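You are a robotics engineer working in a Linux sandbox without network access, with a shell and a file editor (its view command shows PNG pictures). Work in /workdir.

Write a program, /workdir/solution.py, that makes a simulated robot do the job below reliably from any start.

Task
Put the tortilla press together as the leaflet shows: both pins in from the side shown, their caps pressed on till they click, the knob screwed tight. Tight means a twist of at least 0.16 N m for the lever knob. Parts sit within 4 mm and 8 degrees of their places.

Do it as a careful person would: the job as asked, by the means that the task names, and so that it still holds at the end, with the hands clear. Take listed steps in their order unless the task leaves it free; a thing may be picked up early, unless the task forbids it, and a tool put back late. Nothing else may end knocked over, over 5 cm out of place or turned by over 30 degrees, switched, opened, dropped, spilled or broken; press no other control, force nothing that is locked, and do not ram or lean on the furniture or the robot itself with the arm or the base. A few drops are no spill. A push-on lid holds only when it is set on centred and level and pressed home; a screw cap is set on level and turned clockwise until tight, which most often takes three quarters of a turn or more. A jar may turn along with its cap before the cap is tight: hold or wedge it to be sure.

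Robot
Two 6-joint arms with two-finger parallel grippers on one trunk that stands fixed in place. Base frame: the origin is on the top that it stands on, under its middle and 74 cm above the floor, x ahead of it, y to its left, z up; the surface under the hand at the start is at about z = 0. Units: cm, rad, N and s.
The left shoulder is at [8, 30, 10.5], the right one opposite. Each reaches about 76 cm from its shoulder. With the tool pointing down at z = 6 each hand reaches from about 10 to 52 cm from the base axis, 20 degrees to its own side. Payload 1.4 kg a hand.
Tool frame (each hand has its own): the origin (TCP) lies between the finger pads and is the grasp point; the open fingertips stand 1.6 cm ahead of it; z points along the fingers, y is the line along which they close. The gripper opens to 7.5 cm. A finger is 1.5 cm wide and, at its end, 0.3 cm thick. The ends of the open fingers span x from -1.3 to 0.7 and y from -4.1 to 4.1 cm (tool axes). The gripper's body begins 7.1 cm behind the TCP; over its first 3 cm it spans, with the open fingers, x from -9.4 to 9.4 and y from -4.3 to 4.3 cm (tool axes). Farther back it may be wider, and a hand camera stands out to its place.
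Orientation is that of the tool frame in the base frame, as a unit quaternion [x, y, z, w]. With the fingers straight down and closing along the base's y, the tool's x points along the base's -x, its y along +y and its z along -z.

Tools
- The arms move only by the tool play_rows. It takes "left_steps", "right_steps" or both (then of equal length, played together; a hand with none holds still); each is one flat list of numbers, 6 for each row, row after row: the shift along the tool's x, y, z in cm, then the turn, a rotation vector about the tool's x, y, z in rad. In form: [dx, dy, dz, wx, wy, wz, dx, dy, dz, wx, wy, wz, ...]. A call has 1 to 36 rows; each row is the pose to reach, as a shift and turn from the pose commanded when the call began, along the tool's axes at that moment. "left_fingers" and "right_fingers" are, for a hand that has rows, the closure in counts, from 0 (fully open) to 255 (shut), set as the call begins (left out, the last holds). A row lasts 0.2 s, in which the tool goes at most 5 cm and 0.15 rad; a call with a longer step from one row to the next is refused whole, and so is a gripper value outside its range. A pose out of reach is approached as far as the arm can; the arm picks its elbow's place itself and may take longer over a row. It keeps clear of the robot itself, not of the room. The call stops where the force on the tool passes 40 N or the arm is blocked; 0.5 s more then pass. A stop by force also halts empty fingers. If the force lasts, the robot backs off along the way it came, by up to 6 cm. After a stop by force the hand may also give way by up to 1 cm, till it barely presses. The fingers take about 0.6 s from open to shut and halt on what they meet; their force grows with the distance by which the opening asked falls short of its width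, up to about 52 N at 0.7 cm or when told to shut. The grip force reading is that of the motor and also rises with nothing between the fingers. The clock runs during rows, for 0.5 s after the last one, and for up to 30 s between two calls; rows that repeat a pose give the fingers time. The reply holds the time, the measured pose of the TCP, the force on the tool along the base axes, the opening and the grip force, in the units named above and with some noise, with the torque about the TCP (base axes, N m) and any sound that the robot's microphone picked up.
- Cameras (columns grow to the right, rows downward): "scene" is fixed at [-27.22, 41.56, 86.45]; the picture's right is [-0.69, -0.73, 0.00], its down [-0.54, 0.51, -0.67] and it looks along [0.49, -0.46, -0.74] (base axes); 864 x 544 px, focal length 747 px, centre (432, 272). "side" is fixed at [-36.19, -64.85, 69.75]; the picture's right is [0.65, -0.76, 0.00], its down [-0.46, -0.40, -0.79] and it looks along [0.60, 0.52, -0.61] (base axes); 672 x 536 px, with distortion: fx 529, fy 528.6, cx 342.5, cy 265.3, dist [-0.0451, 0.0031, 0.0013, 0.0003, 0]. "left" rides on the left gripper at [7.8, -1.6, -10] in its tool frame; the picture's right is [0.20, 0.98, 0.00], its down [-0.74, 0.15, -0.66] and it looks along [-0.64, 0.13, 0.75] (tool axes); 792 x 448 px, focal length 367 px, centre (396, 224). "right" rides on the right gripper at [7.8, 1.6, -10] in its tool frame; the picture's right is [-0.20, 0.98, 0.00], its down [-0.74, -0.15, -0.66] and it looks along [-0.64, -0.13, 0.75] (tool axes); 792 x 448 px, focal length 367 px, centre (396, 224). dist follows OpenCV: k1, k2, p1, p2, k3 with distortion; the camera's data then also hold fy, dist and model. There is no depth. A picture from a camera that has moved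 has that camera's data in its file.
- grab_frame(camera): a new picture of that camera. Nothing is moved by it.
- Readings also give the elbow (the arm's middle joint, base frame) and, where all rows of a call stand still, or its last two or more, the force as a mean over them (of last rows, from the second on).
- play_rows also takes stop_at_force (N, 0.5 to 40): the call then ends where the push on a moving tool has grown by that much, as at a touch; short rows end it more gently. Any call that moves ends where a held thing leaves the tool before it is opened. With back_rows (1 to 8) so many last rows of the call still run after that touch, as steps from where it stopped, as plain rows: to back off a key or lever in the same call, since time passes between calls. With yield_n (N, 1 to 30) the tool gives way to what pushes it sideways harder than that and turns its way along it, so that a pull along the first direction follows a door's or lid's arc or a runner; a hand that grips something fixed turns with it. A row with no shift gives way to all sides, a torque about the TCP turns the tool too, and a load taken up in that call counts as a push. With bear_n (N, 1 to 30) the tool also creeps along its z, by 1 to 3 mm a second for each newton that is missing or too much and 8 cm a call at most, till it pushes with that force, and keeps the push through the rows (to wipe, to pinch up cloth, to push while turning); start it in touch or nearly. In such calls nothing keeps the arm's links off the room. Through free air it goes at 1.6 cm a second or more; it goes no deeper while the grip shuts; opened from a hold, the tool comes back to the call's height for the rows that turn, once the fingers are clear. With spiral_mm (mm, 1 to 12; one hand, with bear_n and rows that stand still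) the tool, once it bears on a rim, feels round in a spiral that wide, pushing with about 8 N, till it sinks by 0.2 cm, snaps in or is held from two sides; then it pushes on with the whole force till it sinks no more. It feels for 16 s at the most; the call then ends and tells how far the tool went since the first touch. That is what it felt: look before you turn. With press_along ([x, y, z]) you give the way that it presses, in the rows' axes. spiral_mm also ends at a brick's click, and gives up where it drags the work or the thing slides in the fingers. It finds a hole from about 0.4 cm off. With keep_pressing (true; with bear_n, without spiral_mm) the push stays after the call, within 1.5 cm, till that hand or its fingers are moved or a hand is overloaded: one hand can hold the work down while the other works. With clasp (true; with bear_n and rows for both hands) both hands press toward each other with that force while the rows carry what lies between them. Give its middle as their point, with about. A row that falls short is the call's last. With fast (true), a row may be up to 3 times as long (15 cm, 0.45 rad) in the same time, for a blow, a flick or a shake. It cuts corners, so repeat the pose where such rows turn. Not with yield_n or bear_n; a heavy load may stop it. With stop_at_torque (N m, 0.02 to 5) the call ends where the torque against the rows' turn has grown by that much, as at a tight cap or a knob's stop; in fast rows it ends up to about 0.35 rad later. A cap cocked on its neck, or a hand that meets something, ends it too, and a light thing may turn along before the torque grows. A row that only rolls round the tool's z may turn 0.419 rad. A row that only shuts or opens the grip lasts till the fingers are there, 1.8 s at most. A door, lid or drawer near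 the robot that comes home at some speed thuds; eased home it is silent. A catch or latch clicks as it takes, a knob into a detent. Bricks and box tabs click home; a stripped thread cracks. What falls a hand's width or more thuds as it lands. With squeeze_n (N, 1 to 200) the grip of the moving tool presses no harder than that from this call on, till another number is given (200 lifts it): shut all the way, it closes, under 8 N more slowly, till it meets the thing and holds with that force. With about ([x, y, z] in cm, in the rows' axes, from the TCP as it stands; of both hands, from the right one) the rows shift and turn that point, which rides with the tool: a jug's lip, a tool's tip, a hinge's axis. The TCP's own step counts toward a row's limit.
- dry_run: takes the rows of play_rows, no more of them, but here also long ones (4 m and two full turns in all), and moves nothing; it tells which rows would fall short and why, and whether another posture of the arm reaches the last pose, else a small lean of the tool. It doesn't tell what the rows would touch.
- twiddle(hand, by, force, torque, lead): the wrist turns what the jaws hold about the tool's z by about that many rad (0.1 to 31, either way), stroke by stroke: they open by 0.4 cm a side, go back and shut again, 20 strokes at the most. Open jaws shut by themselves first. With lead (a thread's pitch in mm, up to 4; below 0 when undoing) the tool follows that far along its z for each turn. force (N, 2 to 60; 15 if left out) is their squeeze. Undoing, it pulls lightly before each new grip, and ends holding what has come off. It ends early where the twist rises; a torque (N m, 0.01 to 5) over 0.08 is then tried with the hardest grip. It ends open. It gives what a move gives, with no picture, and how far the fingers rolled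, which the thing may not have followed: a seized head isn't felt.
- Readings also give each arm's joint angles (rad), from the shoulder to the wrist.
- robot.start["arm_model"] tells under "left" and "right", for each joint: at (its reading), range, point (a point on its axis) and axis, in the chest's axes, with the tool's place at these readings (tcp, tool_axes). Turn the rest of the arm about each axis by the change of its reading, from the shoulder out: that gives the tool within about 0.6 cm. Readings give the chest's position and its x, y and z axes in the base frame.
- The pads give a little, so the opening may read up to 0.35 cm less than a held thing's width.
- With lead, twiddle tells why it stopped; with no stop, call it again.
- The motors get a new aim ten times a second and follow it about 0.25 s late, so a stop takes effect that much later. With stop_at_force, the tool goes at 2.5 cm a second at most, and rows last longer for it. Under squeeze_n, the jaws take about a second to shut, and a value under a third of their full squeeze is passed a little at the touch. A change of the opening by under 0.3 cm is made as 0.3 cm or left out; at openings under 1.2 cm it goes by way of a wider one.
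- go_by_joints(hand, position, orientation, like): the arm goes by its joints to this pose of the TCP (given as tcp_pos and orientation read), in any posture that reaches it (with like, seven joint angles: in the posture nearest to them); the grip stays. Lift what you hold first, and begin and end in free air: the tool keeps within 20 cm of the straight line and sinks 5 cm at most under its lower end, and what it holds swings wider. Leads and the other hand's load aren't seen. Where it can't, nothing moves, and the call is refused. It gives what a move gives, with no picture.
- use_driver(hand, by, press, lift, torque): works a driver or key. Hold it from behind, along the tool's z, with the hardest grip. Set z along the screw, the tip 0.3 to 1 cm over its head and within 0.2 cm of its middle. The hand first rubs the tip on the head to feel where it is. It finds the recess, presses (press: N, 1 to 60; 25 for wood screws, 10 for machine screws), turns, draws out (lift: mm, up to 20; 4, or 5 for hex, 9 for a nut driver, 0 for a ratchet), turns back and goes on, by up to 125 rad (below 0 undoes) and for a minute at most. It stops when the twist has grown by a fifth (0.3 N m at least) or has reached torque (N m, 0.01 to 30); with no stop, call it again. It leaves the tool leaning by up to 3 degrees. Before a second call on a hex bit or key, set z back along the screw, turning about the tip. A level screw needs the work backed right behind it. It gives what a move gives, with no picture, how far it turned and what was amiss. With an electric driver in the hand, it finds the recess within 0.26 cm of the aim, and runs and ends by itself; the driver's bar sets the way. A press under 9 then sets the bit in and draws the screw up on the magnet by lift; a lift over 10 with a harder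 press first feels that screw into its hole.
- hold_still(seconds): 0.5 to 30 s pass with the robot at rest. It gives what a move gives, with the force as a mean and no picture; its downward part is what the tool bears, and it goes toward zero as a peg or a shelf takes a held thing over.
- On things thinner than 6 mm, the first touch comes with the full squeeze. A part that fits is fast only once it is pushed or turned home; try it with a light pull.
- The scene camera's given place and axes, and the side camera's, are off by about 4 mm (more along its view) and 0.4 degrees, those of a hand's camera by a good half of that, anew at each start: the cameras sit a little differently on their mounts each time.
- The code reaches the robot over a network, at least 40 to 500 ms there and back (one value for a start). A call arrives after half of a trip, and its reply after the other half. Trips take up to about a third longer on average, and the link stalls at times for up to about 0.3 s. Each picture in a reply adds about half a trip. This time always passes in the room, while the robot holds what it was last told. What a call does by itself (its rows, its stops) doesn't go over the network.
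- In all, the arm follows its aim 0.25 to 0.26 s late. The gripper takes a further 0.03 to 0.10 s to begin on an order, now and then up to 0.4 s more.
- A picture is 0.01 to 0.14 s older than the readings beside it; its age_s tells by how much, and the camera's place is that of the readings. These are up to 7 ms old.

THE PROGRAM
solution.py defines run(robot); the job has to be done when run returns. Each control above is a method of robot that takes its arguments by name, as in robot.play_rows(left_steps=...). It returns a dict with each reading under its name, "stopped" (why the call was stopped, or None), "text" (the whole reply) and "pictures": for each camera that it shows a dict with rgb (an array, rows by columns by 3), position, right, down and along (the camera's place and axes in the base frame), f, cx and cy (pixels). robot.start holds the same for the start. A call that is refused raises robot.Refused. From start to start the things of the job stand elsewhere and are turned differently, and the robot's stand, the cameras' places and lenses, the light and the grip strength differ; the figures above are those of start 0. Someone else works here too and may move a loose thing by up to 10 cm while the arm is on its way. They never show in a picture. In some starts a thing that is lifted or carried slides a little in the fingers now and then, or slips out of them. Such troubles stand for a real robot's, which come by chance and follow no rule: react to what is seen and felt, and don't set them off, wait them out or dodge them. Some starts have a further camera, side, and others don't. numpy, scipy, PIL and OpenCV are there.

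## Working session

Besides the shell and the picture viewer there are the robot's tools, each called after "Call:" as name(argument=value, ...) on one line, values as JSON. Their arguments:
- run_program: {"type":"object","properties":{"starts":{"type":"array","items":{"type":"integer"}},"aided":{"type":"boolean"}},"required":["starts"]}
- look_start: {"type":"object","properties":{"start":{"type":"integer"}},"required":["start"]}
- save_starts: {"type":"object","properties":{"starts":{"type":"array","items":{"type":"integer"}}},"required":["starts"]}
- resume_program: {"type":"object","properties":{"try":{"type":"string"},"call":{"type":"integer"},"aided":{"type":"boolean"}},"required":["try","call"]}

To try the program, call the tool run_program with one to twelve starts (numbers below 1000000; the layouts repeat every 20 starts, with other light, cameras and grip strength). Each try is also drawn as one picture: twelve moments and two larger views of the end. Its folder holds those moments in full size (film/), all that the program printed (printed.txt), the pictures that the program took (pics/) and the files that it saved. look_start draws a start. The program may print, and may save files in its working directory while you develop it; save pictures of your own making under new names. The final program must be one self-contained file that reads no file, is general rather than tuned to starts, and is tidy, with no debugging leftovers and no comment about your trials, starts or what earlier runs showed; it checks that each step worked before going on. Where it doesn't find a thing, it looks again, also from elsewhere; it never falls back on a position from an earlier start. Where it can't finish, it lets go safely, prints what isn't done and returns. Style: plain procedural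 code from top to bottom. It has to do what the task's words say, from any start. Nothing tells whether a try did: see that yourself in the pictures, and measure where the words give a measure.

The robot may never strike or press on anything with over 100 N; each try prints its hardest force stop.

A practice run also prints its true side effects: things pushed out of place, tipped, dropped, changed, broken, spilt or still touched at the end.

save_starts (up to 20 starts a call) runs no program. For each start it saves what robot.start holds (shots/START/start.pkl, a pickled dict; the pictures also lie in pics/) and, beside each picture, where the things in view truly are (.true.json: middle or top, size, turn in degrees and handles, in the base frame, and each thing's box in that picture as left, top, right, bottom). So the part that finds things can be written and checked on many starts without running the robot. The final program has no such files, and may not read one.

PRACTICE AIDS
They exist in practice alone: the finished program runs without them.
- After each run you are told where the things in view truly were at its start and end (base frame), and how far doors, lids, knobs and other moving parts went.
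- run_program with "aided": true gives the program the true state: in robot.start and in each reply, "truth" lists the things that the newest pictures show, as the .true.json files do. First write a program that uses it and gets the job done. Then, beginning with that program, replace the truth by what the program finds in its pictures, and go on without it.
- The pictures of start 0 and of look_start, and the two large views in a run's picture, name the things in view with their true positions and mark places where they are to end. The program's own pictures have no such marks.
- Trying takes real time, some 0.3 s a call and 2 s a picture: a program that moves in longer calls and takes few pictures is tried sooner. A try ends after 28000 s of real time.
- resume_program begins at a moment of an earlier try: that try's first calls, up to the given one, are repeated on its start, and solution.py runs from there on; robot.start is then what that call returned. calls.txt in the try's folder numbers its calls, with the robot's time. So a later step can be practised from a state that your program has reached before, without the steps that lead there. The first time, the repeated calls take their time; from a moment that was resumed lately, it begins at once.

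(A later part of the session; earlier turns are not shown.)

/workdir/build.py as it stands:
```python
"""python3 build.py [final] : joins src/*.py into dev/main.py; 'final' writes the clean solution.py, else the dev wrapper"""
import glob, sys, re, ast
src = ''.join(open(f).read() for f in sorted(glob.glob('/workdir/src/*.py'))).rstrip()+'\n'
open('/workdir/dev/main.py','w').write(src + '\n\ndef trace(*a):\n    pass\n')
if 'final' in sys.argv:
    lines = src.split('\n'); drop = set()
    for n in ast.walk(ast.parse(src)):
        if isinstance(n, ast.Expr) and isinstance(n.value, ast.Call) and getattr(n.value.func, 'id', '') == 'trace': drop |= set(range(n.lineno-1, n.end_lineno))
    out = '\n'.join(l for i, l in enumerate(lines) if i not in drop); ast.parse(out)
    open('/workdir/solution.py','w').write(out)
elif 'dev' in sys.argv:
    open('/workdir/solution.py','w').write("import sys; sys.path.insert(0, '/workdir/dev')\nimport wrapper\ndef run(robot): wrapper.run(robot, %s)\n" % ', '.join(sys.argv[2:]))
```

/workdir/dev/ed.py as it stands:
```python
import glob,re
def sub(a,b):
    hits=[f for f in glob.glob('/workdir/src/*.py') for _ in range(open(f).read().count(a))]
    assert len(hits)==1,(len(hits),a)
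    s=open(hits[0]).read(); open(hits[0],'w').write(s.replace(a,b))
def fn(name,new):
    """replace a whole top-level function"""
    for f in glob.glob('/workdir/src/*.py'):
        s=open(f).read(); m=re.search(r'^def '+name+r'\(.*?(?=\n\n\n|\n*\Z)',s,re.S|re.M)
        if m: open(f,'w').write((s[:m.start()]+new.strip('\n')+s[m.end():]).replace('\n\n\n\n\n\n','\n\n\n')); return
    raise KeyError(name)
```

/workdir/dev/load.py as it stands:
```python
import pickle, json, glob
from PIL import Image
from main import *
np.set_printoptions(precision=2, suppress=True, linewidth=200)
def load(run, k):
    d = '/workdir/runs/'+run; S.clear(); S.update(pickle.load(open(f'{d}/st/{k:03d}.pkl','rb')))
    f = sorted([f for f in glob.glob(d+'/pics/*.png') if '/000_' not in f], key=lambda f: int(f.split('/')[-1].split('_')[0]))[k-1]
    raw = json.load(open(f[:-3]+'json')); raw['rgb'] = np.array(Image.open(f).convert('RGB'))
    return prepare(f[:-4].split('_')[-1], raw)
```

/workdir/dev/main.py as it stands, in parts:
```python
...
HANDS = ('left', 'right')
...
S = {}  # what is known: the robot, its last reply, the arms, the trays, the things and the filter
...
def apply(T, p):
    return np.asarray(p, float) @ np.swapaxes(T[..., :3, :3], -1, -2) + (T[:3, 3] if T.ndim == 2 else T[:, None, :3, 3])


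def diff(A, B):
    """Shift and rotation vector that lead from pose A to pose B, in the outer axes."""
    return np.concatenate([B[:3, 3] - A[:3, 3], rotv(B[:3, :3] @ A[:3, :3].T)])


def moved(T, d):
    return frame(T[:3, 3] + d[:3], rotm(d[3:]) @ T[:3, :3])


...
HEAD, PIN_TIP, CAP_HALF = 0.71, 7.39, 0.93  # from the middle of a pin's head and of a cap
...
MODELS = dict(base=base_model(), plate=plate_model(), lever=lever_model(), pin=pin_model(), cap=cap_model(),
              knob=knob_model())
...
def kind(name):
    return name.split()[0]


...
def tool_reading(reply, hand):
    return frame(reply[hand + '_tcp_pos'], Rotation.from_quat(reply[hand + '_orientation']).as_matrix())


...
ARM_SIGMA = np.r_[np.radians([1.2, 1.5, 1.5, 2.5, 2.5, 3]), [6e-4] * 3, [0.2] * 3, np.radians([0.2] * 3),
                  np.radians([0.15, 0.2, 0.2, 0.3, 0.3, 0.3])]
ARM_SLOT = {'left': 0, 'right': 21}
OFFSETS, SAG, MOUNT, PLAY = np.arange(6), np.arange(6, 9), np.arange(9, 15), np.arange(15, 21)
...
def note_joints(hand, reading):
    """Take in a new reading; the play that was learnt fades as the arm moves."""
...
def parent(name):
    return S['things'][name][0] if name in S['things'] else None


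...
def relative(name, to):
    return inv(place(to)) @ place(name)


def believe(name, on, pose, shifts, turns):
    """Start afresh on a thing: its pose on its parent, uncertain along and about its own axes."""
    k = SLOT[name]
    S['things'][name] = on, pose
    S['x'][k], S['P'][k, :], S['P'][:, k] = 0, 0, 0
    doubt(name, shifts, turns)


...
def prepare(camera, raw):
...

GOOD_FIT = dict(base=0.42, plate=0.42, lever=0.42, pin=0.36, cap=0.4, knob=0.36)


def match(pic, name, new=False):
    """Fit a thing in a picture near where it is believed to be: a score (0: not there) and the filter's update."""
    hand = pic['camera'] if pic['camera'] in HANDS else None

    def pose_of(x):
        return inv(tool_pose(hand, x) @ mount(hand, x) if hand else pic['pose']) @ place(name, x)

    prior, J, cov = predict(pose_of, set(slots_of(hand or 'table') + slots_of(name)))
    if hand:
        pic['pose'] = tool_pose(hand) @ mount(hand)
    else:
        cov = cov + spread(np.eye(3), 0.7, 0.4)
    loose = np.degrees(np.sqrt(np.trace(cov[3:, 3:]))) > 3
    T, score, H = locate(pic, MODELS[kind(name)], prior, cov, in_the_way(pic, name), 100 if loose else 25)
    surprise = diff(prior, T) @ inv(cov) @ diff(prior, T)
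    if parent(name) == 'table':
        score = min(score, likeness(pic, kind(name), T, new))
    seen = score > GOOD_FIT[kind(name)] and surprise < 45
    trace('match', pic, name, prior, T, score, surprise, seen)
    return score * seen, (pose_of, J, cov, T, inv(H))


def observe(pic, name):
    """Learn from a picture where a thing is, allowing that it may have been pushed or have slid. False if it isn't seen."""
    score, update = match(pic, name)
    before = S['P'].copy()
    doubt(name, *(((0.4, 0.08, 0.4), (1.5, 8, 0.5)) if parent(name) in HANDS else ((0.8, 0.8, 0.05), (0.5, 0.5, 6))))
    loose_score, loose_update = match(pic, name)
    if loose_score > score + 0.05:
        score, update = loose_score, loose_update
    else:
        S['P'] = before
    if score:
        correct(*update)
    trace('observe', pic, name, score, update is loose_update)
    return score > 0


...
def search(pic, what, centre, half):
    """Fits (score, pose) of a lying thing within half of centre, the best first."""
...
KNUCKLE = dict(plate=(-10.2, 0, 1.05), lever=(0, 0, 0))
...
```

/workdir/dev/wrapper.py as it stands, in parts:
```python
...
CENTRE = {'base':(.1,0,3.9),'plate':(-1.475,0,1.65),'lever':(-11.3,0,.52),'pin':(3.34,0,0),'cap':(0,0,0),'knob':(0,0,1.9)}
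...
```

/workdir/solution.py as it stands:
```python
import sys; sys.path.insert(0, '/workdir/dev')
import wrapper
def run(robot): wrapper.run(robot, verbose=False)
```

```bash
cd /workdir; free -m; cat /sys/fs/cgroup/memory.max /sys/fs/cgroup/memory.events /sys/fs/cgroup/memory.peak 2>/dev/null; df -h /workdir | tail -1; for s in 19 122; do tail -4 runs/019_start$s/log.txt | cut -c1-200; cat runs/019_start$s/printed.txt | tail -5; tail -2 runs/019_start$s/calls.txt; done; for s in 123 128; do sed -n '/STAGE fit the second pin/,/TROUBLE/p' runs/019_start$s/log.txt | cut -c1-150 | head -64; done
```

```text
               total        used        free      shared  buff/cache   available
Mem:            3984         357        3299          13         562        3627
Swap:              0           0           0
/dev/vda        252G  6.1G   76G   8% /
53 110s  obs p24 l plate 0.74/0.75   sur 15 d 0.22 0.4 r 17 err[0.46 0.44 -0.03] yaw -0.1
57 119s  grasp left plate [0.04 0.00 -0.01] [0.15 0.26 0.09] gap 1.18 50.40
59 121s  obs p25 l plate 0.76/0.76   sur 0 d 0.09 0.4 r 15 err[0.43 0.47 -0.04] yaw -0.0
62 129s  obs p26 l plate 0.22/0.66 LOOSE  sur 2 d 0.62 1.0 r 16 err[0.67 0.63 0.22] yaw -0.2
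61 129.2 s play_rows
62 129.5 s grab_frame
101 230s  grasp right pin 1 [0.02 -0.01 0.08] [0.03 0.11 -0.07] gap 1.63 54.00
103 232s  obs p37 r pin 1 0.70/0.70   sur 2 d 0.17 0.7 r 15 err[0.24 -0.16 0.09]
106 240s  obs p38 r base 0.64/0.64   sur 3 d 0.12 0.2 r 29 err[-0.18 0.21 0.01] yaw 0.6
108 244s  obs p39 r base 0.63/0.64   sur 8 d 0.19 0.2 r 26 err[-0.10 0.22 0.01] yaw 0.6
109 247.8 s play_rows
110 250.7 s play_rows
254 570s STAGE fit the second pin wall 909 cpu 123
260 580s  obs p78 r pin 2 0.52/0.52/0.27/0.52 new  sur 0 d 0.15 0.4 r 21 err[-0.32 -0.59 -0.04]
263 586s  obs p79 r pin 2 0.64/0.65   sur 2 d 0.05 0.9 r 19 err[-0.34 -0.62 -0.04]
265 589s  obs p80 r pin 2 0.64/0.64   sur 4 d 0.10 0.4 r 17 err[-0.37 -0.55 -0.04]
270 599s  grasp right pin 2 [0.10 -0.06 0.05] [-0.15 0.17 -0.07] gap 1.64 57.70
272 601s  obs p81 r pin 2 0.65/0.65   sur 2 d 0.27 0.7 r 16 err[-0.31 -0.52 -0.02]
274 605s  obs p82 r base 0.49/0.49   sur 1 d 0.23 0.3 r 27 err[0.10 -0.08 0.02] yaw -0.2
276 607s  obs p83 r base 0.61/0.62   sur 1 d 0.04 0.1 r 26 err[0.12 -0.07 0.03] yaw -0.2
280 619s  obs p84 l base 0.55/0.55   sur 0 d 0.12 0.2 r 24 err[0.13 -0.07 0.03] yaw -0.2
280 619s  obs p84 l pin 2 0.38/0.38   sur 1 d 0.22 0.5 r 29 err[0.24 -0.27 0.04]
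283 629s  obs p85 l base 0.57/0.58   sur 2 d 0.20 0.4 r 28 err[0.14 -0.08 0.03] yaw -0.2
283 629s  obs p85 l pin 2 0.41/0.48 LOOSE  sur 3 d 0.42 7.3 r 31 err[0.39 -0.43 -0.73]
289 650s feel [0.00 0.00] [0.19 0.91 0.38]
290 650s  obs p86 l base 0.56/0.56   sur 1 d 0.02 0.1 r 28 err[0.16 -0.08 0.03] yaw -0.1
292 655s  obs p87 l base 0.56/0.55   sur 0 d 0.02 0.1 r 28 err[0.16 -0.09 0.03] yaw -0.1
292 655s push 0 [0.35 2.23 0.57] [-0.02 -0.29 -0.23]
294 660s  obs p88 l base 0.55/0.55   sur 0 d 0.01 0.1 r 28 err[0.16 -0.09 0.03] yaw -0.1
294 660s push 0 [0.42 3.75 0.78] [0.24 -0.50 0.03]
296 665s  obs p89 l base 0.57/0.57   sur 0 d 0.01 0.0 r 28 err[0.16 -0.10 0.03] yaw -0.1
296 665s push 0 [0.45 5.04 0.95] [0.21 -0.67 -0.07]
300 670s REL plate [-1.50 -0.05 0.10] 0 lever [-1.00 -0.03 3.20] 1 knob [-1.22 -36.66 -1.60] 186 base [26.3, 0.0, 3.9] -2.00
300 670s STAGE fit the second cap wall 1049 cpu 138
306 681s  fingers left 0.62 [0.42 -0.39 -0.32] [0.23 0.09 -0.07]
306 681s  obs p92 l cap 2 0.70/0.71/0.70/0.35/0.71 new  sur 1 d 0.14 0.8 r 20 err[0.13 0.02 -0.02]
308 687s  fingers left 0.62 [0.42 -0.39 -0.32] [0.23 0.09 -0.07]
308 687s  obs p93 l cap 2 0.70/0.71   sur 2 d 0.25 0.9 r 19 err[0.21 -0.01 -0.01]
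308 687s ends -0.68 0.59
312 696s  obs p94 l cap 2 0.69/0.70   sur 1 d 0.22 0.1 r 17 err[0.12 0.17 0.01]
314 698s  obs p95 l cap 2 0.67/0.68   sur 3 d 0.12 0.8 r 16 err[0.14 0.27 0.01]
318 706s  grasp left cap 2 [-0.04 0.06 -0.01] [-0.17 0.15 -0.06] gap 1.64 57.90
320 708s  obs p96 l cap 2 0.58/0.58   sur 1 d 0.07 1.4 r 14 err[0.25 0.22 0.07]
322 711s  obs p97 l base 0.54/0.54   sur 2 d 0.26 0.4 r 26 err[0.14 -0.11 0.02] yaw -0.1
324 714s  obs p98 l cap 2 0.54/0.55   sur 1 d 0.02 0.4 r 14 err[0.20 0.09 0.10]
324 714s  obs p98 l base 0.58/0.58   sur 0 d 0.03 0.1 r 24 err[0.14 -0.11 0.02] yaw -0.1
326 718s  obs p99 l base 0.56/0.56   sur 0 d 0.02 0.1 r 23 err[0.14 -0.11 0.02] yaw -0.1
326 718s  obs p99 l cap 2 0.55/0.57   sur 0 d 0.01 0.1 r 14 err[0.20 0.07 0.11]
329 724s  obs p100 r base 0.45/0.45   sur 4 d 0.30 0.4 r 17 err[0.12 -0.11 0.02] yaw -0.2
329 724s  obs p100 r cap 2 0.71/0.72   sur 3 d 0.37 0.5 r 23 err[0.14 -0.18 -0.09]
332 734s  obs p101 r base 0.60/0.60   sur 14 d 0.37 1.5 r 24 err[0.09 -0.13 0.02] yaw -0.3
332 734s  obs p101 r cap 2 0.66/0.74 LOOSE  sur 0 d 0.15 4.1 r 21 err[0.06 -0.36 -0.15]
340 760s home [-0.02 0.39 0.27 0.02 -0.00 0.01]
345 777s cap [0.00 0.08] 0.55 [0.00 0.56 0.26]
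346 781s cap [0.00 0.08] 0.95 [0.03 0.95 0.18]
347 785s cap [0.00 0.08] 1.50 [-0.01 1.40 0.04]
350 790s TROUBLE the cap did not click
258 661s STAGE fit the second pin wall 1014 cpu 99
264 674s  fingers right 0.57 [0.06 -0.26 0.08] [-0.03 0.11 -0.10]
264 674s  obs p75 r pin 2 0.51/0.54/0.54 new  sur 1 d 0.34 2.8 r 21 err[-1.17 -1.93 -0.03]
267 680s  obs p76 r pin 2 0.68/0.68   sur 5 d 0.21 1.9 r 19 err[-1.22 -1.95 -0.04]
269 683s  obs p77 r pin 2 0.70/0.71   sur 3 d 0.06 0.5 r 17 err[-1.24 -1.92 -0.04]
275 698s  grasp right pin 2 [-0.06 -0.08 -0.06] [0.13 -0.18 -0.21] gap 1.64 50.40
277 700s  obs p78 r pin 2 0.72/0.72   sur 2 d 0.17 0.7 r 16 err[-1.21 -1.89 0.03]
279 706s  obs p79 r base 0.49/0.50   sur 5 d 0.37 0.3 r 27 err[0.18 -0.65 0.02] yaw -2.2
281 708s  obs p80 r base 0.61/0.60   sur 3 d 0.12 0.2 r 26 err[0.21 -0.66 0.02] yaw -2.2
286 723s  obs p81 l base 0.46/0.45   sur 1 d 0.20 0.3 r 22 err[0.22 -0.66 0.02] yaw -2.2
286 723s  obs p81 l pin 2 0.62/0.61   sur 3 d 0.47 1.0 r 30 err[0.04 -0.95 0.32]
289 733s  obs p82 l base 0.56/0.56   sur 7 d 0.32 1.0 r 33 err[0.24 -0.64 0.02] yaw -2.0
289 733s  obs p82 l pin 2 0.39/0.52 LOOSE  sur 6 d 0.38 14.5 r 35 err[0.12 -0.93 -0.83]
295 756s feel [0.00 0.00] [0.02 0.95 -0.13]
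296 756s  obs p83 l base 0.58/0.58   sur 1 d 0.02 0.1 r 34 err[0.25 -0.64 0.02] yaw -1.9
298 762s  obs p84 l base 0.56/0.57   sur 0 d 0.01 0.1 r 34 err[0.25 -0.64 0.02] yaw -1.9
298 762s push 0 [0.18 2.36 0.00] [0.02 -0.08 -0.12]
300 768s  obs p85 l base 0.55/0.55   sur 0 d 0.01 0.1 r 34 err[0.25 -0.64 0.02] yaw -1.9
300 768s push 0 [0.36 3.80 0.37] [0.27 -0.65 -0.32]
302 773s  obs p86 l base 0.55/0.55   sur 1 d 0.03 0.1 r 34 err[0.25 -0.64 0.02] yaw -1.9
302 773s push 0 [0.77 5.16 0.44] [0.08 -1.76 -0.63]
306 780s REL plate [-1.60 0.00 0.10] 0 lever [-1.10 -0.10 3.20] 0 knob [-5.80 -42.80 -1.60] 5 base [26.0, -4.5, 3.9] 0.00
306 780s STAGE fit the second cap wall 1159 cpu 115
312 791s  fingers left 0.56 [-0.16 -0.18 0.15] [0.33 -0.10 0.13]
312 791s  obs p89 l cap 2 0.68/0.70/0.68/0.39/0.70 new  sur 2 d 0.21 1.8 r 21 err[0.75 -0.29 -0.02]
314 796s  fingers left 0.57 [-0.16 -0.18 0.16] [0.34 -0.10 0.13]
314 796s  obs p90 l cap 2 0.68/0.68   sur 1 d 0.20 0.6 r 19 err[0.76 -0.19 -0.01]
314 796s ends -0.66 0.02
317 801s  obs p91 l cap 2 0.66/0.66   sur 1 d 0.10 0.2 r 17 err[0.70 -0.15 0.01]
319 804s  obs p92 l cap 2 0.63/0.63   sur 1 d 0.05 0.6 r 15 err[0.70 -0.12 0.01]
326 822s  grasp left cap 2 [0.13 -0.06 -0.01] [-0.02 0.27 -0.14] gap 1.66 50.30
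328 824s  obs p93 l cap 2 0.55/0.57   sur 1 d 0.07 2.0 r 14 err[0.85 -0.21 0.05]
330 828s  obs p94 l base 0.56/0.57   sur 4 d 0.39 0.5 r 25 err[0.22 -0.63 0.01] yaw -1.9
332 830s  obs p95 l cap 2 0.54/0.53   sur 0 d 0.01 0.3 r 14 err[0.56 -0.77 0.05]
332 830s  obs p95 l base 0.60/0.60   sur 1 d 0.06 0.1 r 24 err[0.21 -0.62 0.01] yaw -1.9
334 835s  obs p96 l base 0.55/0.55   sur 3 d 0.11 0.2 r 22 err[0.21 -0.62 0.01] yaw -1.8
334 835s  obs p96 l cap 2 0.53/0.54   sur 0 d 0.01 0.1 r 14 err[0.45 -0.68 0.10]
337 842s  obs p97 r base 0.60/0.61   sur 3 d 0.19 0.4 r 17 err[0.20 -0.62 0.01] yaw -1.8
337 842s  obs p97 r cap 2 0.50/0.50   sur 2 d 0.25 0.4 r 23 err[0.37 -0.95 0.01]
340 853s  obs p98 r base 0.59/0.60   sur 11 d 0.43 1.2 r 28 err[0.19 -0.65 0.01] yaw -1.9
340 853s  obs p98 r cap 2 0.66/0.67   sur 3 d 0.14 0.3 r 26 err[0.40 -1.00 -0.11]
348 878s home [-0.00 0.52 0.43 0.01 -0.01 0.01]
354 900s cap [0.00 0.08] 0.55 [0.22 0.52 0.24]
355 905s cap [0.00 0.08] 0.95 [0.22 0.98 0.11]
356 909s cap [0.00 0.08] 1.50 [0.11 1.39 0.05]
359 915s TROUBLE the cap did not click
```

```bash
cd /workdir; dmesg 2>/dev/null | grep -i -E 'oom|killed' | tail -4; cat dev/crop.py; python3 dev/crop.py 'pin 2' 110 019_start123:84 019_start123:85 019_start123:89 019_start128:81 019_start128:82 019_start128:86
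```

```text
"""crop.py name size run:pic ... : raw crops round a thing's believed place (next state) with outline on a second row"""
import sys; sys.path.insert(0,'/workdir/dev')
from load import *
import os
name, size = sys.argv[1], int(sys.argv[2]); tiles = []
for a in sys.argv[3:]:
    run, k = a.split(':'); k = int(k); pic = load(run, k)
    c = project(pic, apply(inv(pic['pose'])@place(name), MIDDLE[kind(name)]))
    raw = cv2.resize(pic['rgb'][..., ::-1], None, fx=2, fy=2, interpolation=cv2.INTER_CUBIC); ov = cv2.imread(f'/workdir/runs/{run}/ov/{k:03d}.jpg')
    t = np.vstack([cv2.resize(cv2.getRectSubPix(im, (2*size,2*size), tuple(2*c)), (400,400), interpolation=cv2.INTER_CUBIC) for im in (raw, ov)])
    cv2.putText(t, a, (3,14), 0, .5, (0,255,255)); tiles.append(t)
cv2.imwrite('/workdir/tmp/s.png', np.hstack(tiles))
```

View /workdir/tmp/s.png

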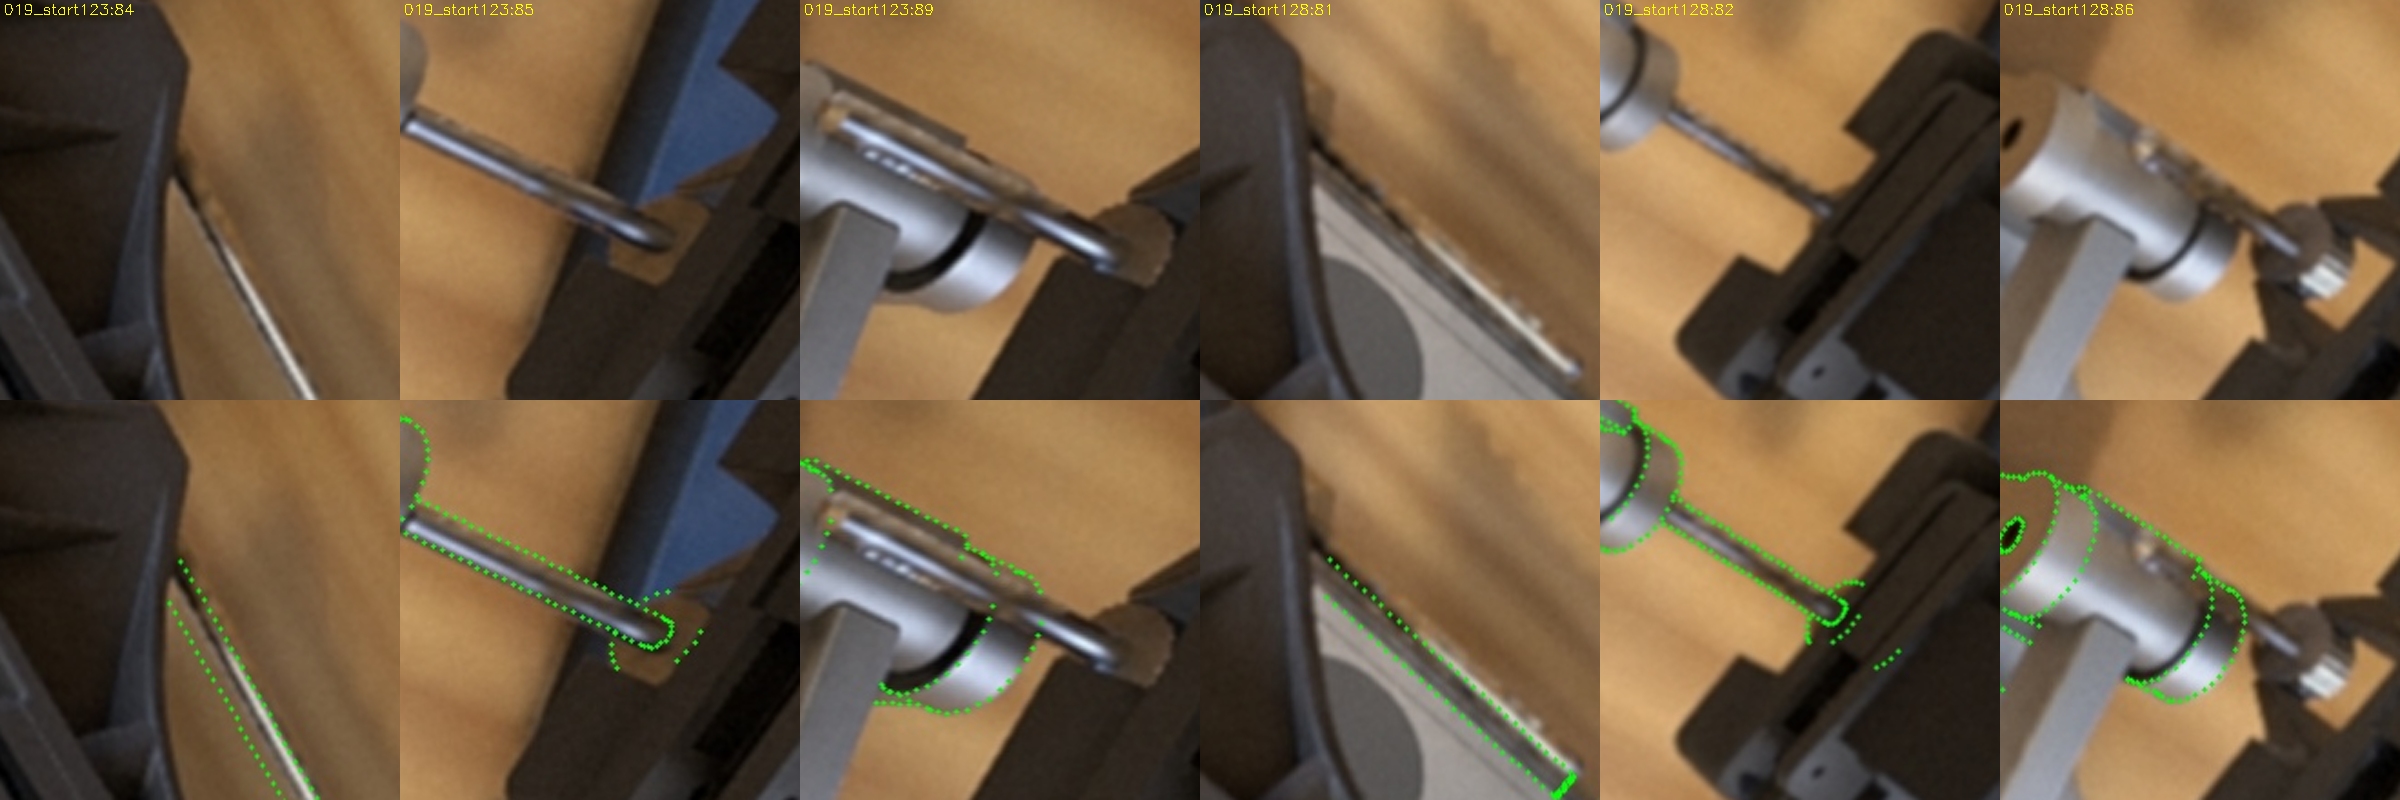

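```bash
cd /workdir; cat > dev/t1.py <<'EOF'
import glob, re, numpy as np
for f in sorted(glob.glob('/workdir/runs/01[3-9]*/log.txt')):
    held={}; last={}; base=None
    for l in open(f):
        m=re.search(r' grasp (\w)\w+ (\w+( \d)?) ',l)
        if m: held[m.group(2)]=m.group(1)
        if 'STAGE' in l or 'slipped' in l or 'seated' in l: held={}
        m=re.search(r'obs p(\d+) (\w) (\w+( \d )?) ?([\d./]+) (LOOSE)?.*sur (\d+) d (\S+) (\S+) r (\d+) err\[(.*?)\]',l)
        if m:
            n=m.group(3).strip(); e=np.array(m.group(11).split(),float)
            if n=='base': base=e
            if m.group(6) and n in held and n!='base': print(f.split('/')[-2], 'p'+m.group(1), n, 'own' if held[n]==m.group(2) else 'HELPER', m.group(5), 'd',m.group(8),m.group(9),'r',m.group(10),'z %.2f -> %.2f'%(last.get(n,e)[2],e[2]))
            last[n]=e
EOF
python3 dev/t1.py | sort -k3,3 -s
```

```text
013_start19 p97 cap 2 HELPER 0.35/0.48 d 0.16 2.3 r 31 z -0.09 -> -0.20
013_start22 p58 cap 1 HELPER 0.59/0.64 d 0.44 5.0 r 24 z 0.18 -> 0.24
013_start29 p60 cap 1 own 0.47/0.58 d 0.17 1.8 r 14 z -0.01 -> 0.48
013_start29 p63 cap 1 HELPER 0.66/0.73 d 0.62 5.5 r 22 z 0.33 -> 0.32
013_start32 p56 cap 1 own 0.52/0.58 d 0.09 4.5 r 15 z 0.00 -> -0.05
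013_start32 p65 cap 1 HELPER 0.55/0.65 d 0.45 4.7 r 30 z -0.11 -> -0.23
013_start32 p99 cap 2 HELPER 0.58/0.68 d 0.24 4.5 r 21 z 0.05 -> -0.10
013_start8 p58 cap 1 own 0.52/0.58 d 0.14 2.9 r 14 z 0.09 -> 0.08
014_start0 p55 cap 1 own 0.09/0.58 d 0.18 1.5 r 14 z -0.02 -> 0.24
014_start43 p59 cap 1 HELPER 0.62/0.69 d 0.21 1.1 r 24 z 0.36 -> 0.19
014_start43 p127 cap 1 HELPER 0.52/0.62 d 0.74 8.2 r 26 z -0.38 -> -0.77
014_start45 p55 cap 1 own 0.52/0.64 d 0.24 3.6 r 14 z -0.01 -> 0.14
014_start46 p54 cap 1 own 0.53/0.63 d 0.23 6.2 r 14 z 0.01 -> 0.19
014_start50 p61 cap 1 HELPER 0.58/0.63 d 0.13 2.9 r 21 z 0.17 -> 0.18
014_start50 p67 cap 1 own 0.54/0.61 d 0.18 3.6 r 13 z 0.29 -> 0.43
014_start50 p119 cap 2 own 0.56/0.62 d 0.07 3.8 r 13 z 0.01 -> -0.00
014_start51 p56 cap 1 own 0.49/0.55 d 0.22 2.5 r 13 z 0.03 -> 0.10
014_start51 p96 cap 2 own 0.55/0.61 d 0.21 1.3 r 13 z 0.03 -> 0.02
014_start58 p70 cap 1 own 0.52/0.61 d 0.01 1.1 r 14 z 0.04 -> 0.12
014_start58 p107 cap 2 own 0.54/0.60 d 0.19 3.8 r 14 z 0.05 -> 0.27
014_start58 p109 cap 2 HELPER 0.65/0.71 d 0.19 3.6 r 26 z 0.16 -> -0.02
016_start58 p13 cap 1 own 0.55/0.61 d 0.39 6.6 r 14 z 0.12 -> 0.08
017_start15 p67 cap 1 own 0.60/0.65 d 0.14 8.4 r 14 z -0.01 -> -0.06
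017_start15 p119 cap 2 own 0.56/0.63 d 0.27 6.6 r 14 z -0.02 -> -0.15
017_start15 p124 cap 2 HELPER 0.68/0.74 d 0.18 2.4 r 22 z -0.09 -> 0.07
017_start16 p122 cap 2 own 0.59/0.64 d 0.16 1.8 r 13 z 0.00 -> 0.15
017_start16 p141 cap 2 HELPER 0.65/0.72 d 0.07 3.6 r 21 z -0.18 -> -0.13
017_start7 p77 cap 1 HELPER 0.59/0.64 d 0.39 4.7 r 23 z 0.02 -> 0.24
019_start123 p65 cap 1 HELPER 0.57/0.63 d 0.29 2.7 r 22 z 0.32 -> 0.07
019_start123 p101 cap 2 HELPER 0.66/0.74 d 0.15 4.1 r 21 z -0.09 -> -0.15
019_start123 p105 cap 2 own 0.52/0.58 d 0.20 3.0 r 14 z -0.04 -> 0.09
019_start123 p119 cap 2 HELPER 0.63/0.68 d 0.47 3.0 r 20 z -0.01 -> 0.05
019_start123 p123 cap 2 own 0.43/0.50 d 0.33 3.3 r 15 z -0.10 -> 0.04
019_start126 p58 cap 1 own 0.13/0.66 d 0.26 2.0 r 14 z -0.06 -> 0.25
019_start128 p113 cap 2 own 0.11/0.61 d 0.23 1.7 r 14 z -0.36 -> -0.08
019_start128 p116 cap 2 HELPER 0.59/0.68 d 0.19 4.3 r 21 z -0.13 -> -0.03
019_start128 p128 cap 2 own 0.13/0.62 d 0.22 2.4 r 14 z 0.04 -> 0.08
019_start128 p131 cap 2 HELPER 0.61/0.66 d 0.29 2.7 r 23 z -0.14 -> 0.11
019_start130 p97 cap 2 own 0.65/0.70 d 0.23 2.3 r 14 z -0.00 -> 0.11
019_start17 p59 cap 1 own 0.55/0.62 d 0.22 4.1 r 14 z -0.01 -> -0.18
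019_start17 p97 cap 2 own 0.56/0.61 d 0.26 6.0 r 14 z -0.04 -> 0.07
019_start45 p59 cap 1 own 0.48/0.57 d 0.16 0.2 r 14 z 0.05 -> 0.21
014_start46 p101 knob HELPER 0.48/0.56 d 0.16 0.4 r 30 z 0.16 -> 0.16
014_start50 p134 knob HELPER 0.49/0.62 d 0.17 3.2 r 20 z 0.12 -> 0.04
017_start7 p149 knob own 0.33/0.39 d 0.54 9.7 r 13 z -1.01 -> -0.50
017_start7 p153 knob HELPER 0.16/0.47 d 1.18 2.6 r 22 z -0.30 -> -0.60
013_start19 p69 lever own 0.40/0.52 d 0.47 1.8 r 15 z -0.12 -> -0.94
013_start22 p64 lever own 0.64/0.73 d 0.28 5.7 r 13 z -0.13 -> 0.46
013_start22 p65 lever own 0.59/0.65 d 0.94 6.1 r 14 z 0.46 -> 0.23
013_start29 p69 lever own 0.48/0.60 d 0.18 5.8 r 15 z -0.09 -> -0.66
013_start29 p72 lever own 0.50/0.61 d 0.33 3.9 r 15 z -0.05 -> -0.69
013_start33 p66 lever own 0.45/0.52 d 0.13 4.7 r 14 z 0.04 -> -0.18
013_start8 p63 lever own 0.46/0.54 d 0.40 2.5 r 15 z -0.10 -> -0.61
013_start8 p73 lever own 0.43/0.56 d 0.36 1.3 r 14 z -0.19 -> -0.46
013_start8 p79 lever own 0.42/0.56 d 0.24 5.7 r 14 z 0.14 -> -0.39
013_start8 p81 lever own 0.50/0.60 d 0.26 2.9 r 14 z 0.01 -> -0.43
013_start8 p83 lever own 0.56/0.66 d 0.53 3.4 r 14 z -0.01 -> -0.24
014_start0 p64 lever own 0.42/0.49 d 0.42 2.1 r 14 z -0.02 -> -0.76
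014_start50 p90 lever own 0.43/0.53 d 0.28 0.8 r 14 z -0.06 -> 0.13
014_start50 p93 lever own 0.49/0.55 d 0.24 3.5 r 15 z 0.03 -> -0.63
014_start51 p69 lever own 0.47/0.53 d 0.26 3.4 r 14 z 0.00 -> -0.39
017_start16 p86 lever own 0.44/0.54 d 0.35 5.2 r 14 z -0.56 -> -0.95
017_start16 p90 lever own 0.46/0.61 d 0.05 3.3 r 14 z -0.16 -> -0.47
017_start7 p86 lever own 0.48/0.55 d 0.08 4.3 r 14 z -0.09 -> -0.37
019_start117 p62 lever own 0.64/0.78 d 0.12 4.9 r 14 z -0.08 -> 0.50
019_start117 p63 lever own 0.45/0.58 d 0.22 2.3 r 14 z 0.50 -> 0.85
019_start117 p66 lever own 0.45/0.52 d 0.19 2.5 r 14 z 0.22 -> 0.22
019_start123 p70 lever own 0.40/0.45 d 0.38 0.4 r 14 z -0.01 -> 0.11
019_start128 p68 lever own 0.39/0.57 d 0.57 4.2 r 14 z 0.51 -> 0.43
019_start128 p70 lever own 0.37/0.63 d 0.24 5.6 r 15 z 0.26 -> -0.80
019_start130 p73 lever own 0.44/0.52 d 0.12 0.9 r 14 z 0.09 -> 0.01
019_start45 p70 lever own 0.38/0.48 d 0.32 2.7 r 15 z -0.02 -> -0.86
019_start45 p72 lever HELPER 0.50/0.55 d 0.42 1.5 r 20 z -0.69 -> -0.07
013_start29 p83 pin 2 HELPER 0.37/0.49 d 0.29 2.4 r 32 z 0.03 -> -0.33
017_start14 p46 pin 1 own 0.37/0.49 d 0.42 5.9 r 16 z -0.11 -> 0.20
017_start15 p52 pin 1 own 0.38/0.57 d 0.22 15.2 r 16 z 0.12 -> 0.26
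017_start7 p96 pin 2 own 0.47/0.52 d 0.48 5.4 r 16 z 0.24 -> 0.44
017_start7 p103 pin 2 own 0.68/0.75 d 0.37 8.5 r 15 z -0.35 -> 0.04
017_start7 p106 pin 2 own 0.70/0.76 d 0.12 10.2 r 16 z -0.80 -> -0.09
019_start117 p41 pin 1 HELPER 0.60/0.65 d 0.27 0.1 r 35 z -0.05 -> -0.13
019_start123 p85 pin 2 HELPER 0.41/0.48 d 0.42 7.3 r 31 z 0.04 -> -0.73
019_start128 p82 pin 2 HELPER 0.39/0.52 d 0.38 14.5 r 35 z 0.32 -> -0.83
013_start0 p37 plate own 0.28/0.70 d 0.37 0.6 r 15 z -0.19 -> -0.09
013_start22 p26 plate own 0.39/0.72 d 0.33 0.4 r 16 z -0.03 -> 0.13
014_start0 p26 plate own 0.24/0.72 d 0.51 0.5 r 16 z 0.04 -> 0.22
014_start0 p29 plate own 0.62/0.71 d 0.24 0.1 r 16 z 0.05 -> 0.13
017_start17 p33 plate own 0.22/0.67 d 0.71 0.2 r 16 z 0.09 -> 0.09
019_start123 p35 plate own 0.20/0.65 d 0.45 0.6 r 16 z -0.18 -> -0.49
019_start128 p26 plate own 0.47/0.72 d 0.28 0.8 r 15 z 0.02 -> 0.22
019_start130 p26 plate own 0.30/0.69 d 0.43 0.5 r 16 z -0.06 -> 0.17
019_start17 p33 plate own 0.33/0.68 d 0.35 0.2 r 15 z 0.20 -> 0.21
019_start19 p26 plate own 0.22/0.66 d 0.62 1.0 r 16 z -0.04 -> 0.22
```

```bash
cd /workdir; cat dev/t_pin.py | head -40; for f in runs/01[3-9]*/log.txt; do awk -v f=${f:5:12} '/ feel /{n++; l=$0} / push /{if(n){sub(/.*feel /,"",l); printf "%s n%d %s", f, n, l; n=0}; p=$0; m++} /STAGE|TROUBLE/{if(m){sub(/.*push /,"",p); sub(/\] \[.*/,"]",p); print "  pushes", m, p; m=0}}' $f; done
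```

```text
from load import *
from t_find import *
def thirds(pic, shape, T):
    eye = inv(T)[:3, 3]
    every = outline(shape, eye); every = every[~hidden(shape, eye, every[:, :3])]
    _, uv, normals, weights = draw_edges(pic, every, T)
    offsets, strengths = edge_peaks(pic, uv, normals, 4)
    votes = (strengths * np.exp(-0.5 * (offsets / 1.5) ** 2)).max(1)
    return np.array([np.average(votes[k], weights=weights[k]) for k in np.array_split(np.argsort(every[:, 0]), 3)])
import main as M
rc = M.right_colour; L = []
def spy(pic, what, T):
    c = colours_at(pic, T, [(x,0,0) for x in np.linspace(1.2,7,12)]); h = colours_at(pic, T, list(itertools.product((-.5,0,.5),repeat=3)))
    _, sc, _ = refine(pic, MODELS[what], T, T, np.eye(6)*1e9, (), (1.5,))
    L.append((pic['pose']@T, sc, thirds(pic, MODELS[what], T), np.median(c,0) if len(c) else 0, np.median(h,0) if len(h) else 0)); return True
M.right_colour = spy
for n in range(0,20,2):
    s = pickle.load(open(f'../shots/{n}/start.pkl','rb')); begin(types.SimpleNamespace(start=s)); th = {}
    for c in s['pictures']:
        for t in json.load(open(f'../shots/{n}/pics/000_{c}.true.json'))['things']: th[(t['name'],tuple(t['centre']))] = t
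    pins = [truepose('pin',t) for t in th.values() if t['name']=='hinge pin']
    pic = prepare('scene', s['pictures']['scene']); find_trays([pic])
    for cam in ('scene','right'):
        pic = prepare(cam, s['pictures'][cam]); L.clear(); search(pic, 'pin', S['trays']['right'][:2,3], TRAY_HALF)
        for T, sc, th3, c, h in sorted(L, key=lambda l: -l[1])[:4]:
            ok = any(norm(P[:2,3]-T[:2,3])<3 and abs(wrap(heading(P)-heading(T)))<12 for P in pins)
            if sc>.4: print(n, cam[0], '+' if ok else '-', '%.2f'%sc, th3, c, h)
013_start13/ n2 [0.00 0.14] [0.07 0.88 0.00]  pushes 4 0 [0.03 4.95 -0.19]
013_start13/ n1 [0.00 0.00] [0.08 0.95 0.01]  pushes 3 0 [0.09 5.19 0.03]
013_start19/ n2 [0.00 0.14] [-0.05 0.86 0.05]  pushes 4 0 [-0.14 5.56 0.02]
013_start19/ n8 [0.00 0.28] [-0.04 0.74 0.20]  pushes 4 0 [0.06 5.56 0.20]
013_start22/ n1 [0.00 0.00] [-0.00 0.84 -0.16]  pushes 4 0 [-0.15 5.38 -0.12]
013_start22/ n1 [0.00 0.00] [-0.07 0.68 -0.03]  pushes 4 0 [-0.13 5.58 0.05]
013_start29/ n2 [0.00 0.14] [0.01 0.67 0.01]  pushes 4 0 [-0.07 5.02 -0.08]
013_start29/ n1 [0.00 0.00] [-0.08 0.61 -0.29]  pushes 4 0 [-0.14 5.22 -0.23]
013_start32/ n1 [0.00 0.00] [0.00 0.81 0.04]  pushes 4 0 [0.06 5.58 0.12]
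013_start32/ n1 [0.00 0.00] [-0.12 0.85 -0.07]  pushes 3 0 [-0.06 5.00 0.03]
013_start33/ n1 [0.00 0.00] [-0.04 0.74 0.03]  pushes 4 0 [-0.11 5.50 0.01]
013_start33/ n1 [0.00 0.00] [-0.01 0.86 -0.02]  pushes 4 0 [-0.04 5.48 0.03]
013_start8/l n1 [0.00 0.00] [0.00 0.83 0.06]  pushes 4 0 [-0.02 5.55 0.11]
013_start8/l n1 [0.00 0.00] [0.06 0.76 0.07]  pushes 4 0 [-0.01 5.53 0.24]
014_start0/l n1 [0.00 0.00] [0.03 0.83 -0.07]  pushes 4 0 [0.00 5.39 -0.10]
014_start0/l n1 [0.00 0.00] [0.07 0.82 0.01]  pushes 3 0 [0.01 5.12 0.03]
014_start43/ n1 [0.00 0.00] [-0.00 0.74 0.05]  pushes 4 0 [-0.06 5.51 0.08]
014_start45/ n2 [0.00 0.14] [-0.02 0.74 0.07]  pushes 3 0 [0.03 4.85 0.05]
014_start46/ n1 [0.00 0.00] [-0.09 0.82 0.03]  pushes 3 0 [-0.01 5.11 0.14]
014_start46/ n1 [0.00 0.00] [0.02 0.86 0.17]  pushes 3 0 [-0.01 5.01 0.41]
014_start50/ n1 [0.00 0.00] [0.00 0.79 -0.04]  pushes 4 0 [-0.11 5.57 0.03]
014_start50/ n1 [0.00 0.00] [-0.08 0.73 0.12]  pushes 4 0 [-0.09 5.49 0.32]
014_start51/ n1 [0.00 0.00] [0.05 0.89 -0.08]  pushes 4 0 [-0.00 4.96 -0.17]
014_start51/ n1 [0.00 0.00] [-0.05 0.68 0.17]  pushes 4 0 [-0.08 5.36 0.24]
014_start58/ n2 [0.00 0.14] [0.07 0.54 0.08]  pushes 4 0 [0.02 5.60 0.16]
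014_start58/ n1 [0.00 0.00] [-0.01 0.81 -0.02]  pushes 4 0 [0.10 5.47 0.03]
017_start14/ n1 [0.00 0.00] [0.07 0.99 0.12]  pushes 3 0 [0.12 5.28 0.11]
017_start14/ n1 [0.00 0.00] [0.01 0.74 0.09]  pushes 4 0 [0.05 5.43 0.17]
017_start15/ n1 [0.00 0.00] [0.05 1.00 0.03]  pushes 3 0 [-0.06 5.07 -0.00]
017_start15/ n1 [0.00 0.00] [-0.07 0.79 0.04]  pushes 4 0 [-0.21 5.48 0.14]
017_start16/ n1 [0.00 0.00] [0.03 0.91 -0.01]  pushes 3 0 [0.09 5.13 0.03]
017_start16/ n1 [0.00 0.00] [0.09 0.91 0.09]  pushes 5 1 [-0.03 5.40 0.36]
017_start17/ n2 [0.00 0.14] [0.02 0.68 0.09]  pushes 3 0 [0.03 4.89 0.11]
017_start7/l n2 [0.00 0.14] [0.04 0.80 0.09]  pushes 4 0 [-0.02 5.50 0.05]
017_start7/l n1 [0.00 0.00] [-0.06 0.80 0.03]  pushes 4 0 [-0.09 5.61 0.07]
019_start117 n1 [0.00 0.00] [-0.00 0.85 -0.04]  pushes 3 0 [-0.03 4.99 -0.03]
019_start117 n1 [0.00 0.00] [0.13 0.73 0.24]  pushes 4 0 [0.02 5.29 0.26]
019_start123 n2 [0.00 0.14] [0.07 0.64 0.07]  pushes 4 0 [-0.03 5.52 0.03]
019_start123 n1 [0.00 0.00] [0.19 0.91 0.38]  pushes 3 0 [0.45 5.04 0.95]
019_start126 n1 [0.00 0.00] [0.17 0.87 0.04]  pushes 4 0 [0.15 5.52 0.03]
019_start126 n1 [0.00 0.00] [0.04 0.85 0.02]  pushes 4 0 [-0.02 5.57 0.15]
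019_start128 n2 [0.00 0.14] [-0.01 0.67 0.15]  pushes 4 0 [-0.11 5.51 0.15]
019_start128 n1 [0.00 0.00] [0.02 0.95 -0.13]  pushes 3 0 [0.77 5.16 0.44]
019_start130 n1 [0.00 0.00] [-0.04 0.87 0.03]  pushes 4 0 [-0.09 5.51 0.07]
019_start130 n1 [0.00 0.00] [0.04 0.79 -0.01]  pushes 4 0 [0.01 5.57 0.08]
019_start132 n1 [0.00 0.00] [0.03 0.81 0.01]  pushes 3 0 [0.02 4.93 0.02]
019_start132 n1 [0.00 0.00] [-0.05 0.94 -0.03]  pushes 3 0 [-0.04 5.07 0.00]
019_start17/ n1 [0.00 0.00] [0.10 1.02 0.08]  pushes 3 0 [0.09 5.23 0.07]
019_start17/ n1 [0.00 0.00] [-0.04 0.82 -0.04]  pushes 3 0 [-0.06 4.85 0.03]
019_start45/ n2 [0.00 0.14] [0.04 0.67 0.10]  pushes 5 1 [-0.02 5.33 0.22]
019_start45/ n1 [0.00 0.00] [-0.01 0.81 -0.13]  pushes 3 0 [0.01 4.91 -0.02]
```

```bash
cd /workdir/dev; cat > e0.py <<'EOF'
from ed import *
sub('''    return score * seen, (pose_of, J, cov, T, inv(H))
''', '''    trust = TRUST[kind(name)] if parent(name) in HANDS else 1
    fitted_cov = inv(trust * H + (1 - trust) * inv(cov))
    return score * seen, (pose_of, J, cov, moved(prior, trust * fitted_cov @ H @ diff(prior, T)), fitted_cov)
''')
sub('''cap=0.4, knob=0.36)
''', '''cap=0.4, knob=0.36)
TRUST = dict(base=1, plate=1, lever=1, pin=1, cap=1, knob=1)  # in the fit of a held thing, which is half hidden
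SLIDING = (0.4, 0.08, 0.4), (1.5, 8, 0.5)
GAIN = 0.05
''')
sub("*(((0.4, 0.08, 0.4), (1.5, 8, 0.5)) if", "*(SLIDING if")
sub("if loose_score > score + 0.05:", "if loose_score > score + GAIN:")
EOF
python3 e0.py; python3 ../build.py; cat > replay.py <<'EOF'
"""replay.py kind : redo the observations between a grasp and the first touch with other settings; the touch gives the truth"""
import sys, re, copy
from load import *
import main as M
what = sys.argv[1]
POINT = dict(pin=(PIN_TIP,0,0), cap=(CAP_HALF,0,0), lever=(0,0,0), plate=KNUCKLE['plate'], knob=(0,0,0))[what]
def vec(s): return np.array(s.split(), float)
def cases():
    for f in sorted(glob.glob('/workdir/runs/0[1-9]*/log.txt')):
        run = f.split('/')[-2]
        if run < '013' or run[:3] in ('015','016'): continue
        txt = open(f).read()
        for m in re.finditer(r' grasp (\w+) (%s( \d)?) (.*?)(?= grasp | TROUBLE | STAGE )' % what, txt, re.S):
            seg = m.group(4); k = re.search(dict(pin=r' feel ', cap=r' home ', lever=' knuckle ', plate=' knuckle ', knob=' dab ')[what], seg)
            if not k: continue
            obs = [(int(a), c.strip()) for a, c, _ in re.findall(r'obs p(\d+) \w (\w+( \d )?)', seg[:k.start()])]
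            if what == 'pin':
                e = re.findall(r' feel .*?\] \[(.*?)\]', seg); e = vec(e[-1])
                if m.group(2) == 'pin 2' and run in ('019_start123', '019_start128'): e = np.array([np.nan]*3)
            elif what == 'cap':
                e = re.findall(r' 1.50 \[(.*?)\]', seg)
                if not e or 'snap' not in seg: continue
                e = vec(e[-1])
            else:
                e = vec(re.findall(what+r' .*err\[(.*?)\]', seg[:k.start()])[-1]) - vec(re.findall(r'base .*err\[(.*?)\]', seg[:k.start()])[-1])
            yield run, m.group(2), obs, e
exec(open('variants.py').read())
import wrapper
if what not in ('pin','cap'): POINT = wrapper.CENTRE[what]
out = []
for n, (run, name, obs, e) in enumerate(cases()):
    if n % 2 != int(sys.argv[2]): continue
    d = '/workdir/runs/'+run; files = sorted([f for f in glob.glob(d+'/pics/*.png') if '/000_' not in f], key=lambda f: int(f.split('/')[-1].split('_')[0]))
    tips = []; unseen = []
    for v in VARIANTS:
        vars(M).update(v); last = None; u = 0
        for k, nm in obs:
            if k != last:
                st = pickle.load(open(f'{d}/st/{k:03d}.pkl','rb'))
                if last is None:
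                    S.clear(); S.update(st); believe(name, *S['things'][name], *v['GRASP'])
                S['reply'] = st['reply']
                for h in HANDS: note_joints(h, tool_reading(st['reply'], h))
                f = files[k-1]; cam = f[:-4].split('_')[-1]
                if last and cam != parent(name) and pic['camera'] == parent(name): j = ARM_SLOT[parent(name)]+PLAY; S['P'][j, j] += 2*ARM_SIGMA[PLAY]**2
                raw = json.load(open(f[:-3]+'json')); raw['rgb'] = np.array(Image.open(f).convert('RGB')); pic = prepare(cam, raw); last = k
                if v.get('EXTRA') and cam == parent(name) and (k, name) not in obs: M.observe(pic, name)
            u += not M.observe(pic, nm)
        tips.append(apply(relative(name, 'base'), POINT)); unseen.append(u)
    out.append((run, name, (e if e[0] == e[0] else 0*tips[0]-tips[-1]+tips[0]) + np.array(tips) - tips[0], unseen))
pickle.dump(out, open(f'../tmp/replay_{what}{sys.argv[2]}.pkl','wb'))
EOF
cat > rp.sh <<'EOF'
#!/bin/bash
cd /workdir/dev; export OMP_NUM_THREADS=1; python3 replay.py $1 0 & python3 replay.py $1 1; wait
python3 - <<E
import pickle, numpy as np
np.set_printoptions(precision=2, suppress=True, linewidth=200, floatmode='fixed')
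o = sum([pickle.load(open('../tmp/replay_$1%d.pkl'%k,'rb')) for k in (0,1)], []); E = np.array([x[2] for x in o]); print('$1', len(o), 'unseen', np.sum([x[3] for x in o],0))
for k, a in enumerate('xyz'):
    if k!=1 or '$1' not in 'pincap': print(a, 'mean', E[...,k].mean(0), 'sd', E[...,k].std(0), 'max', np.abs(E[...,k]).max(0))
for r, n, e, u in o:
    if np.abs(e[:, ::2]).max() > ${2:-.3}: print(r, n, 'x', e[:,0], 'z', e[:,2])
E
EOF
chmod +x rp.sh; cat > variants.py <<'EOF'
def V(trust=1, rot=(1.5,8,.5), gain=.05, pitch=2.5, sh=.2, **k): return dict(TRUST=dict.fromkeys(MODELS, trust), SLIDING=((.4,.08,.4), rot), GAIN=gain, GRASP=((sh,.03,sh),(.5,pitch,.5)), **k)
VARIANTS = [V(), V(rot=.5, gain=.12), V(.2, rot=.5, gain=.12), V(.2, rot=.5, gain=.12, pitch=1, sh=.12), V(.05, rot=.5, gain=.12, pitch=1, sh=.12)]
EOF
time ./rp.sh pin
```

```text
pin 51 unseen [1 1 1 2 2]
x mean [0.02 0.01 0.00 0.01 0.00] sd [0.10 0.06 0.06 0.08 0.08] max [0.42 0.17 0.16 0.22 0.20]
z mean [-0.04  0.05  0.06  0.08  0.09] sd [0.36 0.18 0.21 0.30 0.30] max [2.13 1.16 1.39 1.82 1.80]
017_start14 pin 1 x [0.07 0.07 0.07 0.10 0.09] z [0.12 0.12 0.14 0.29 0.38]
017_start15 pin 1 x [0.05 0.07 0.05 0.22 0.12] z [0.03 1.16 1.39 1.82 1.80]
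017_start7 pin 2 x [-0.06  0.01  0.03  0.16  0.15] z [ 0.03 -0.33 -0.39 -0.99 -0.99]
019_start123 pin 2 x [ 0.42 -0.00 -0.01  0.00  0.00] z [-1.34  0.03  0.04  0.03  0.00]
019_start128 pin 2 x [ 0.38 -0.04 -0.04 -0.03  0.00] z [-2.13  0.06  0.06  0.04  0.00]
013_start29 pin 2 x [-0.08 -0.10 -0.12 -0.15 -0.19] z [-0.29 -0.02  0.03  0.13  0.35]
real	8m1.406s
user	15m39.666s
sys	0m1.855s
```

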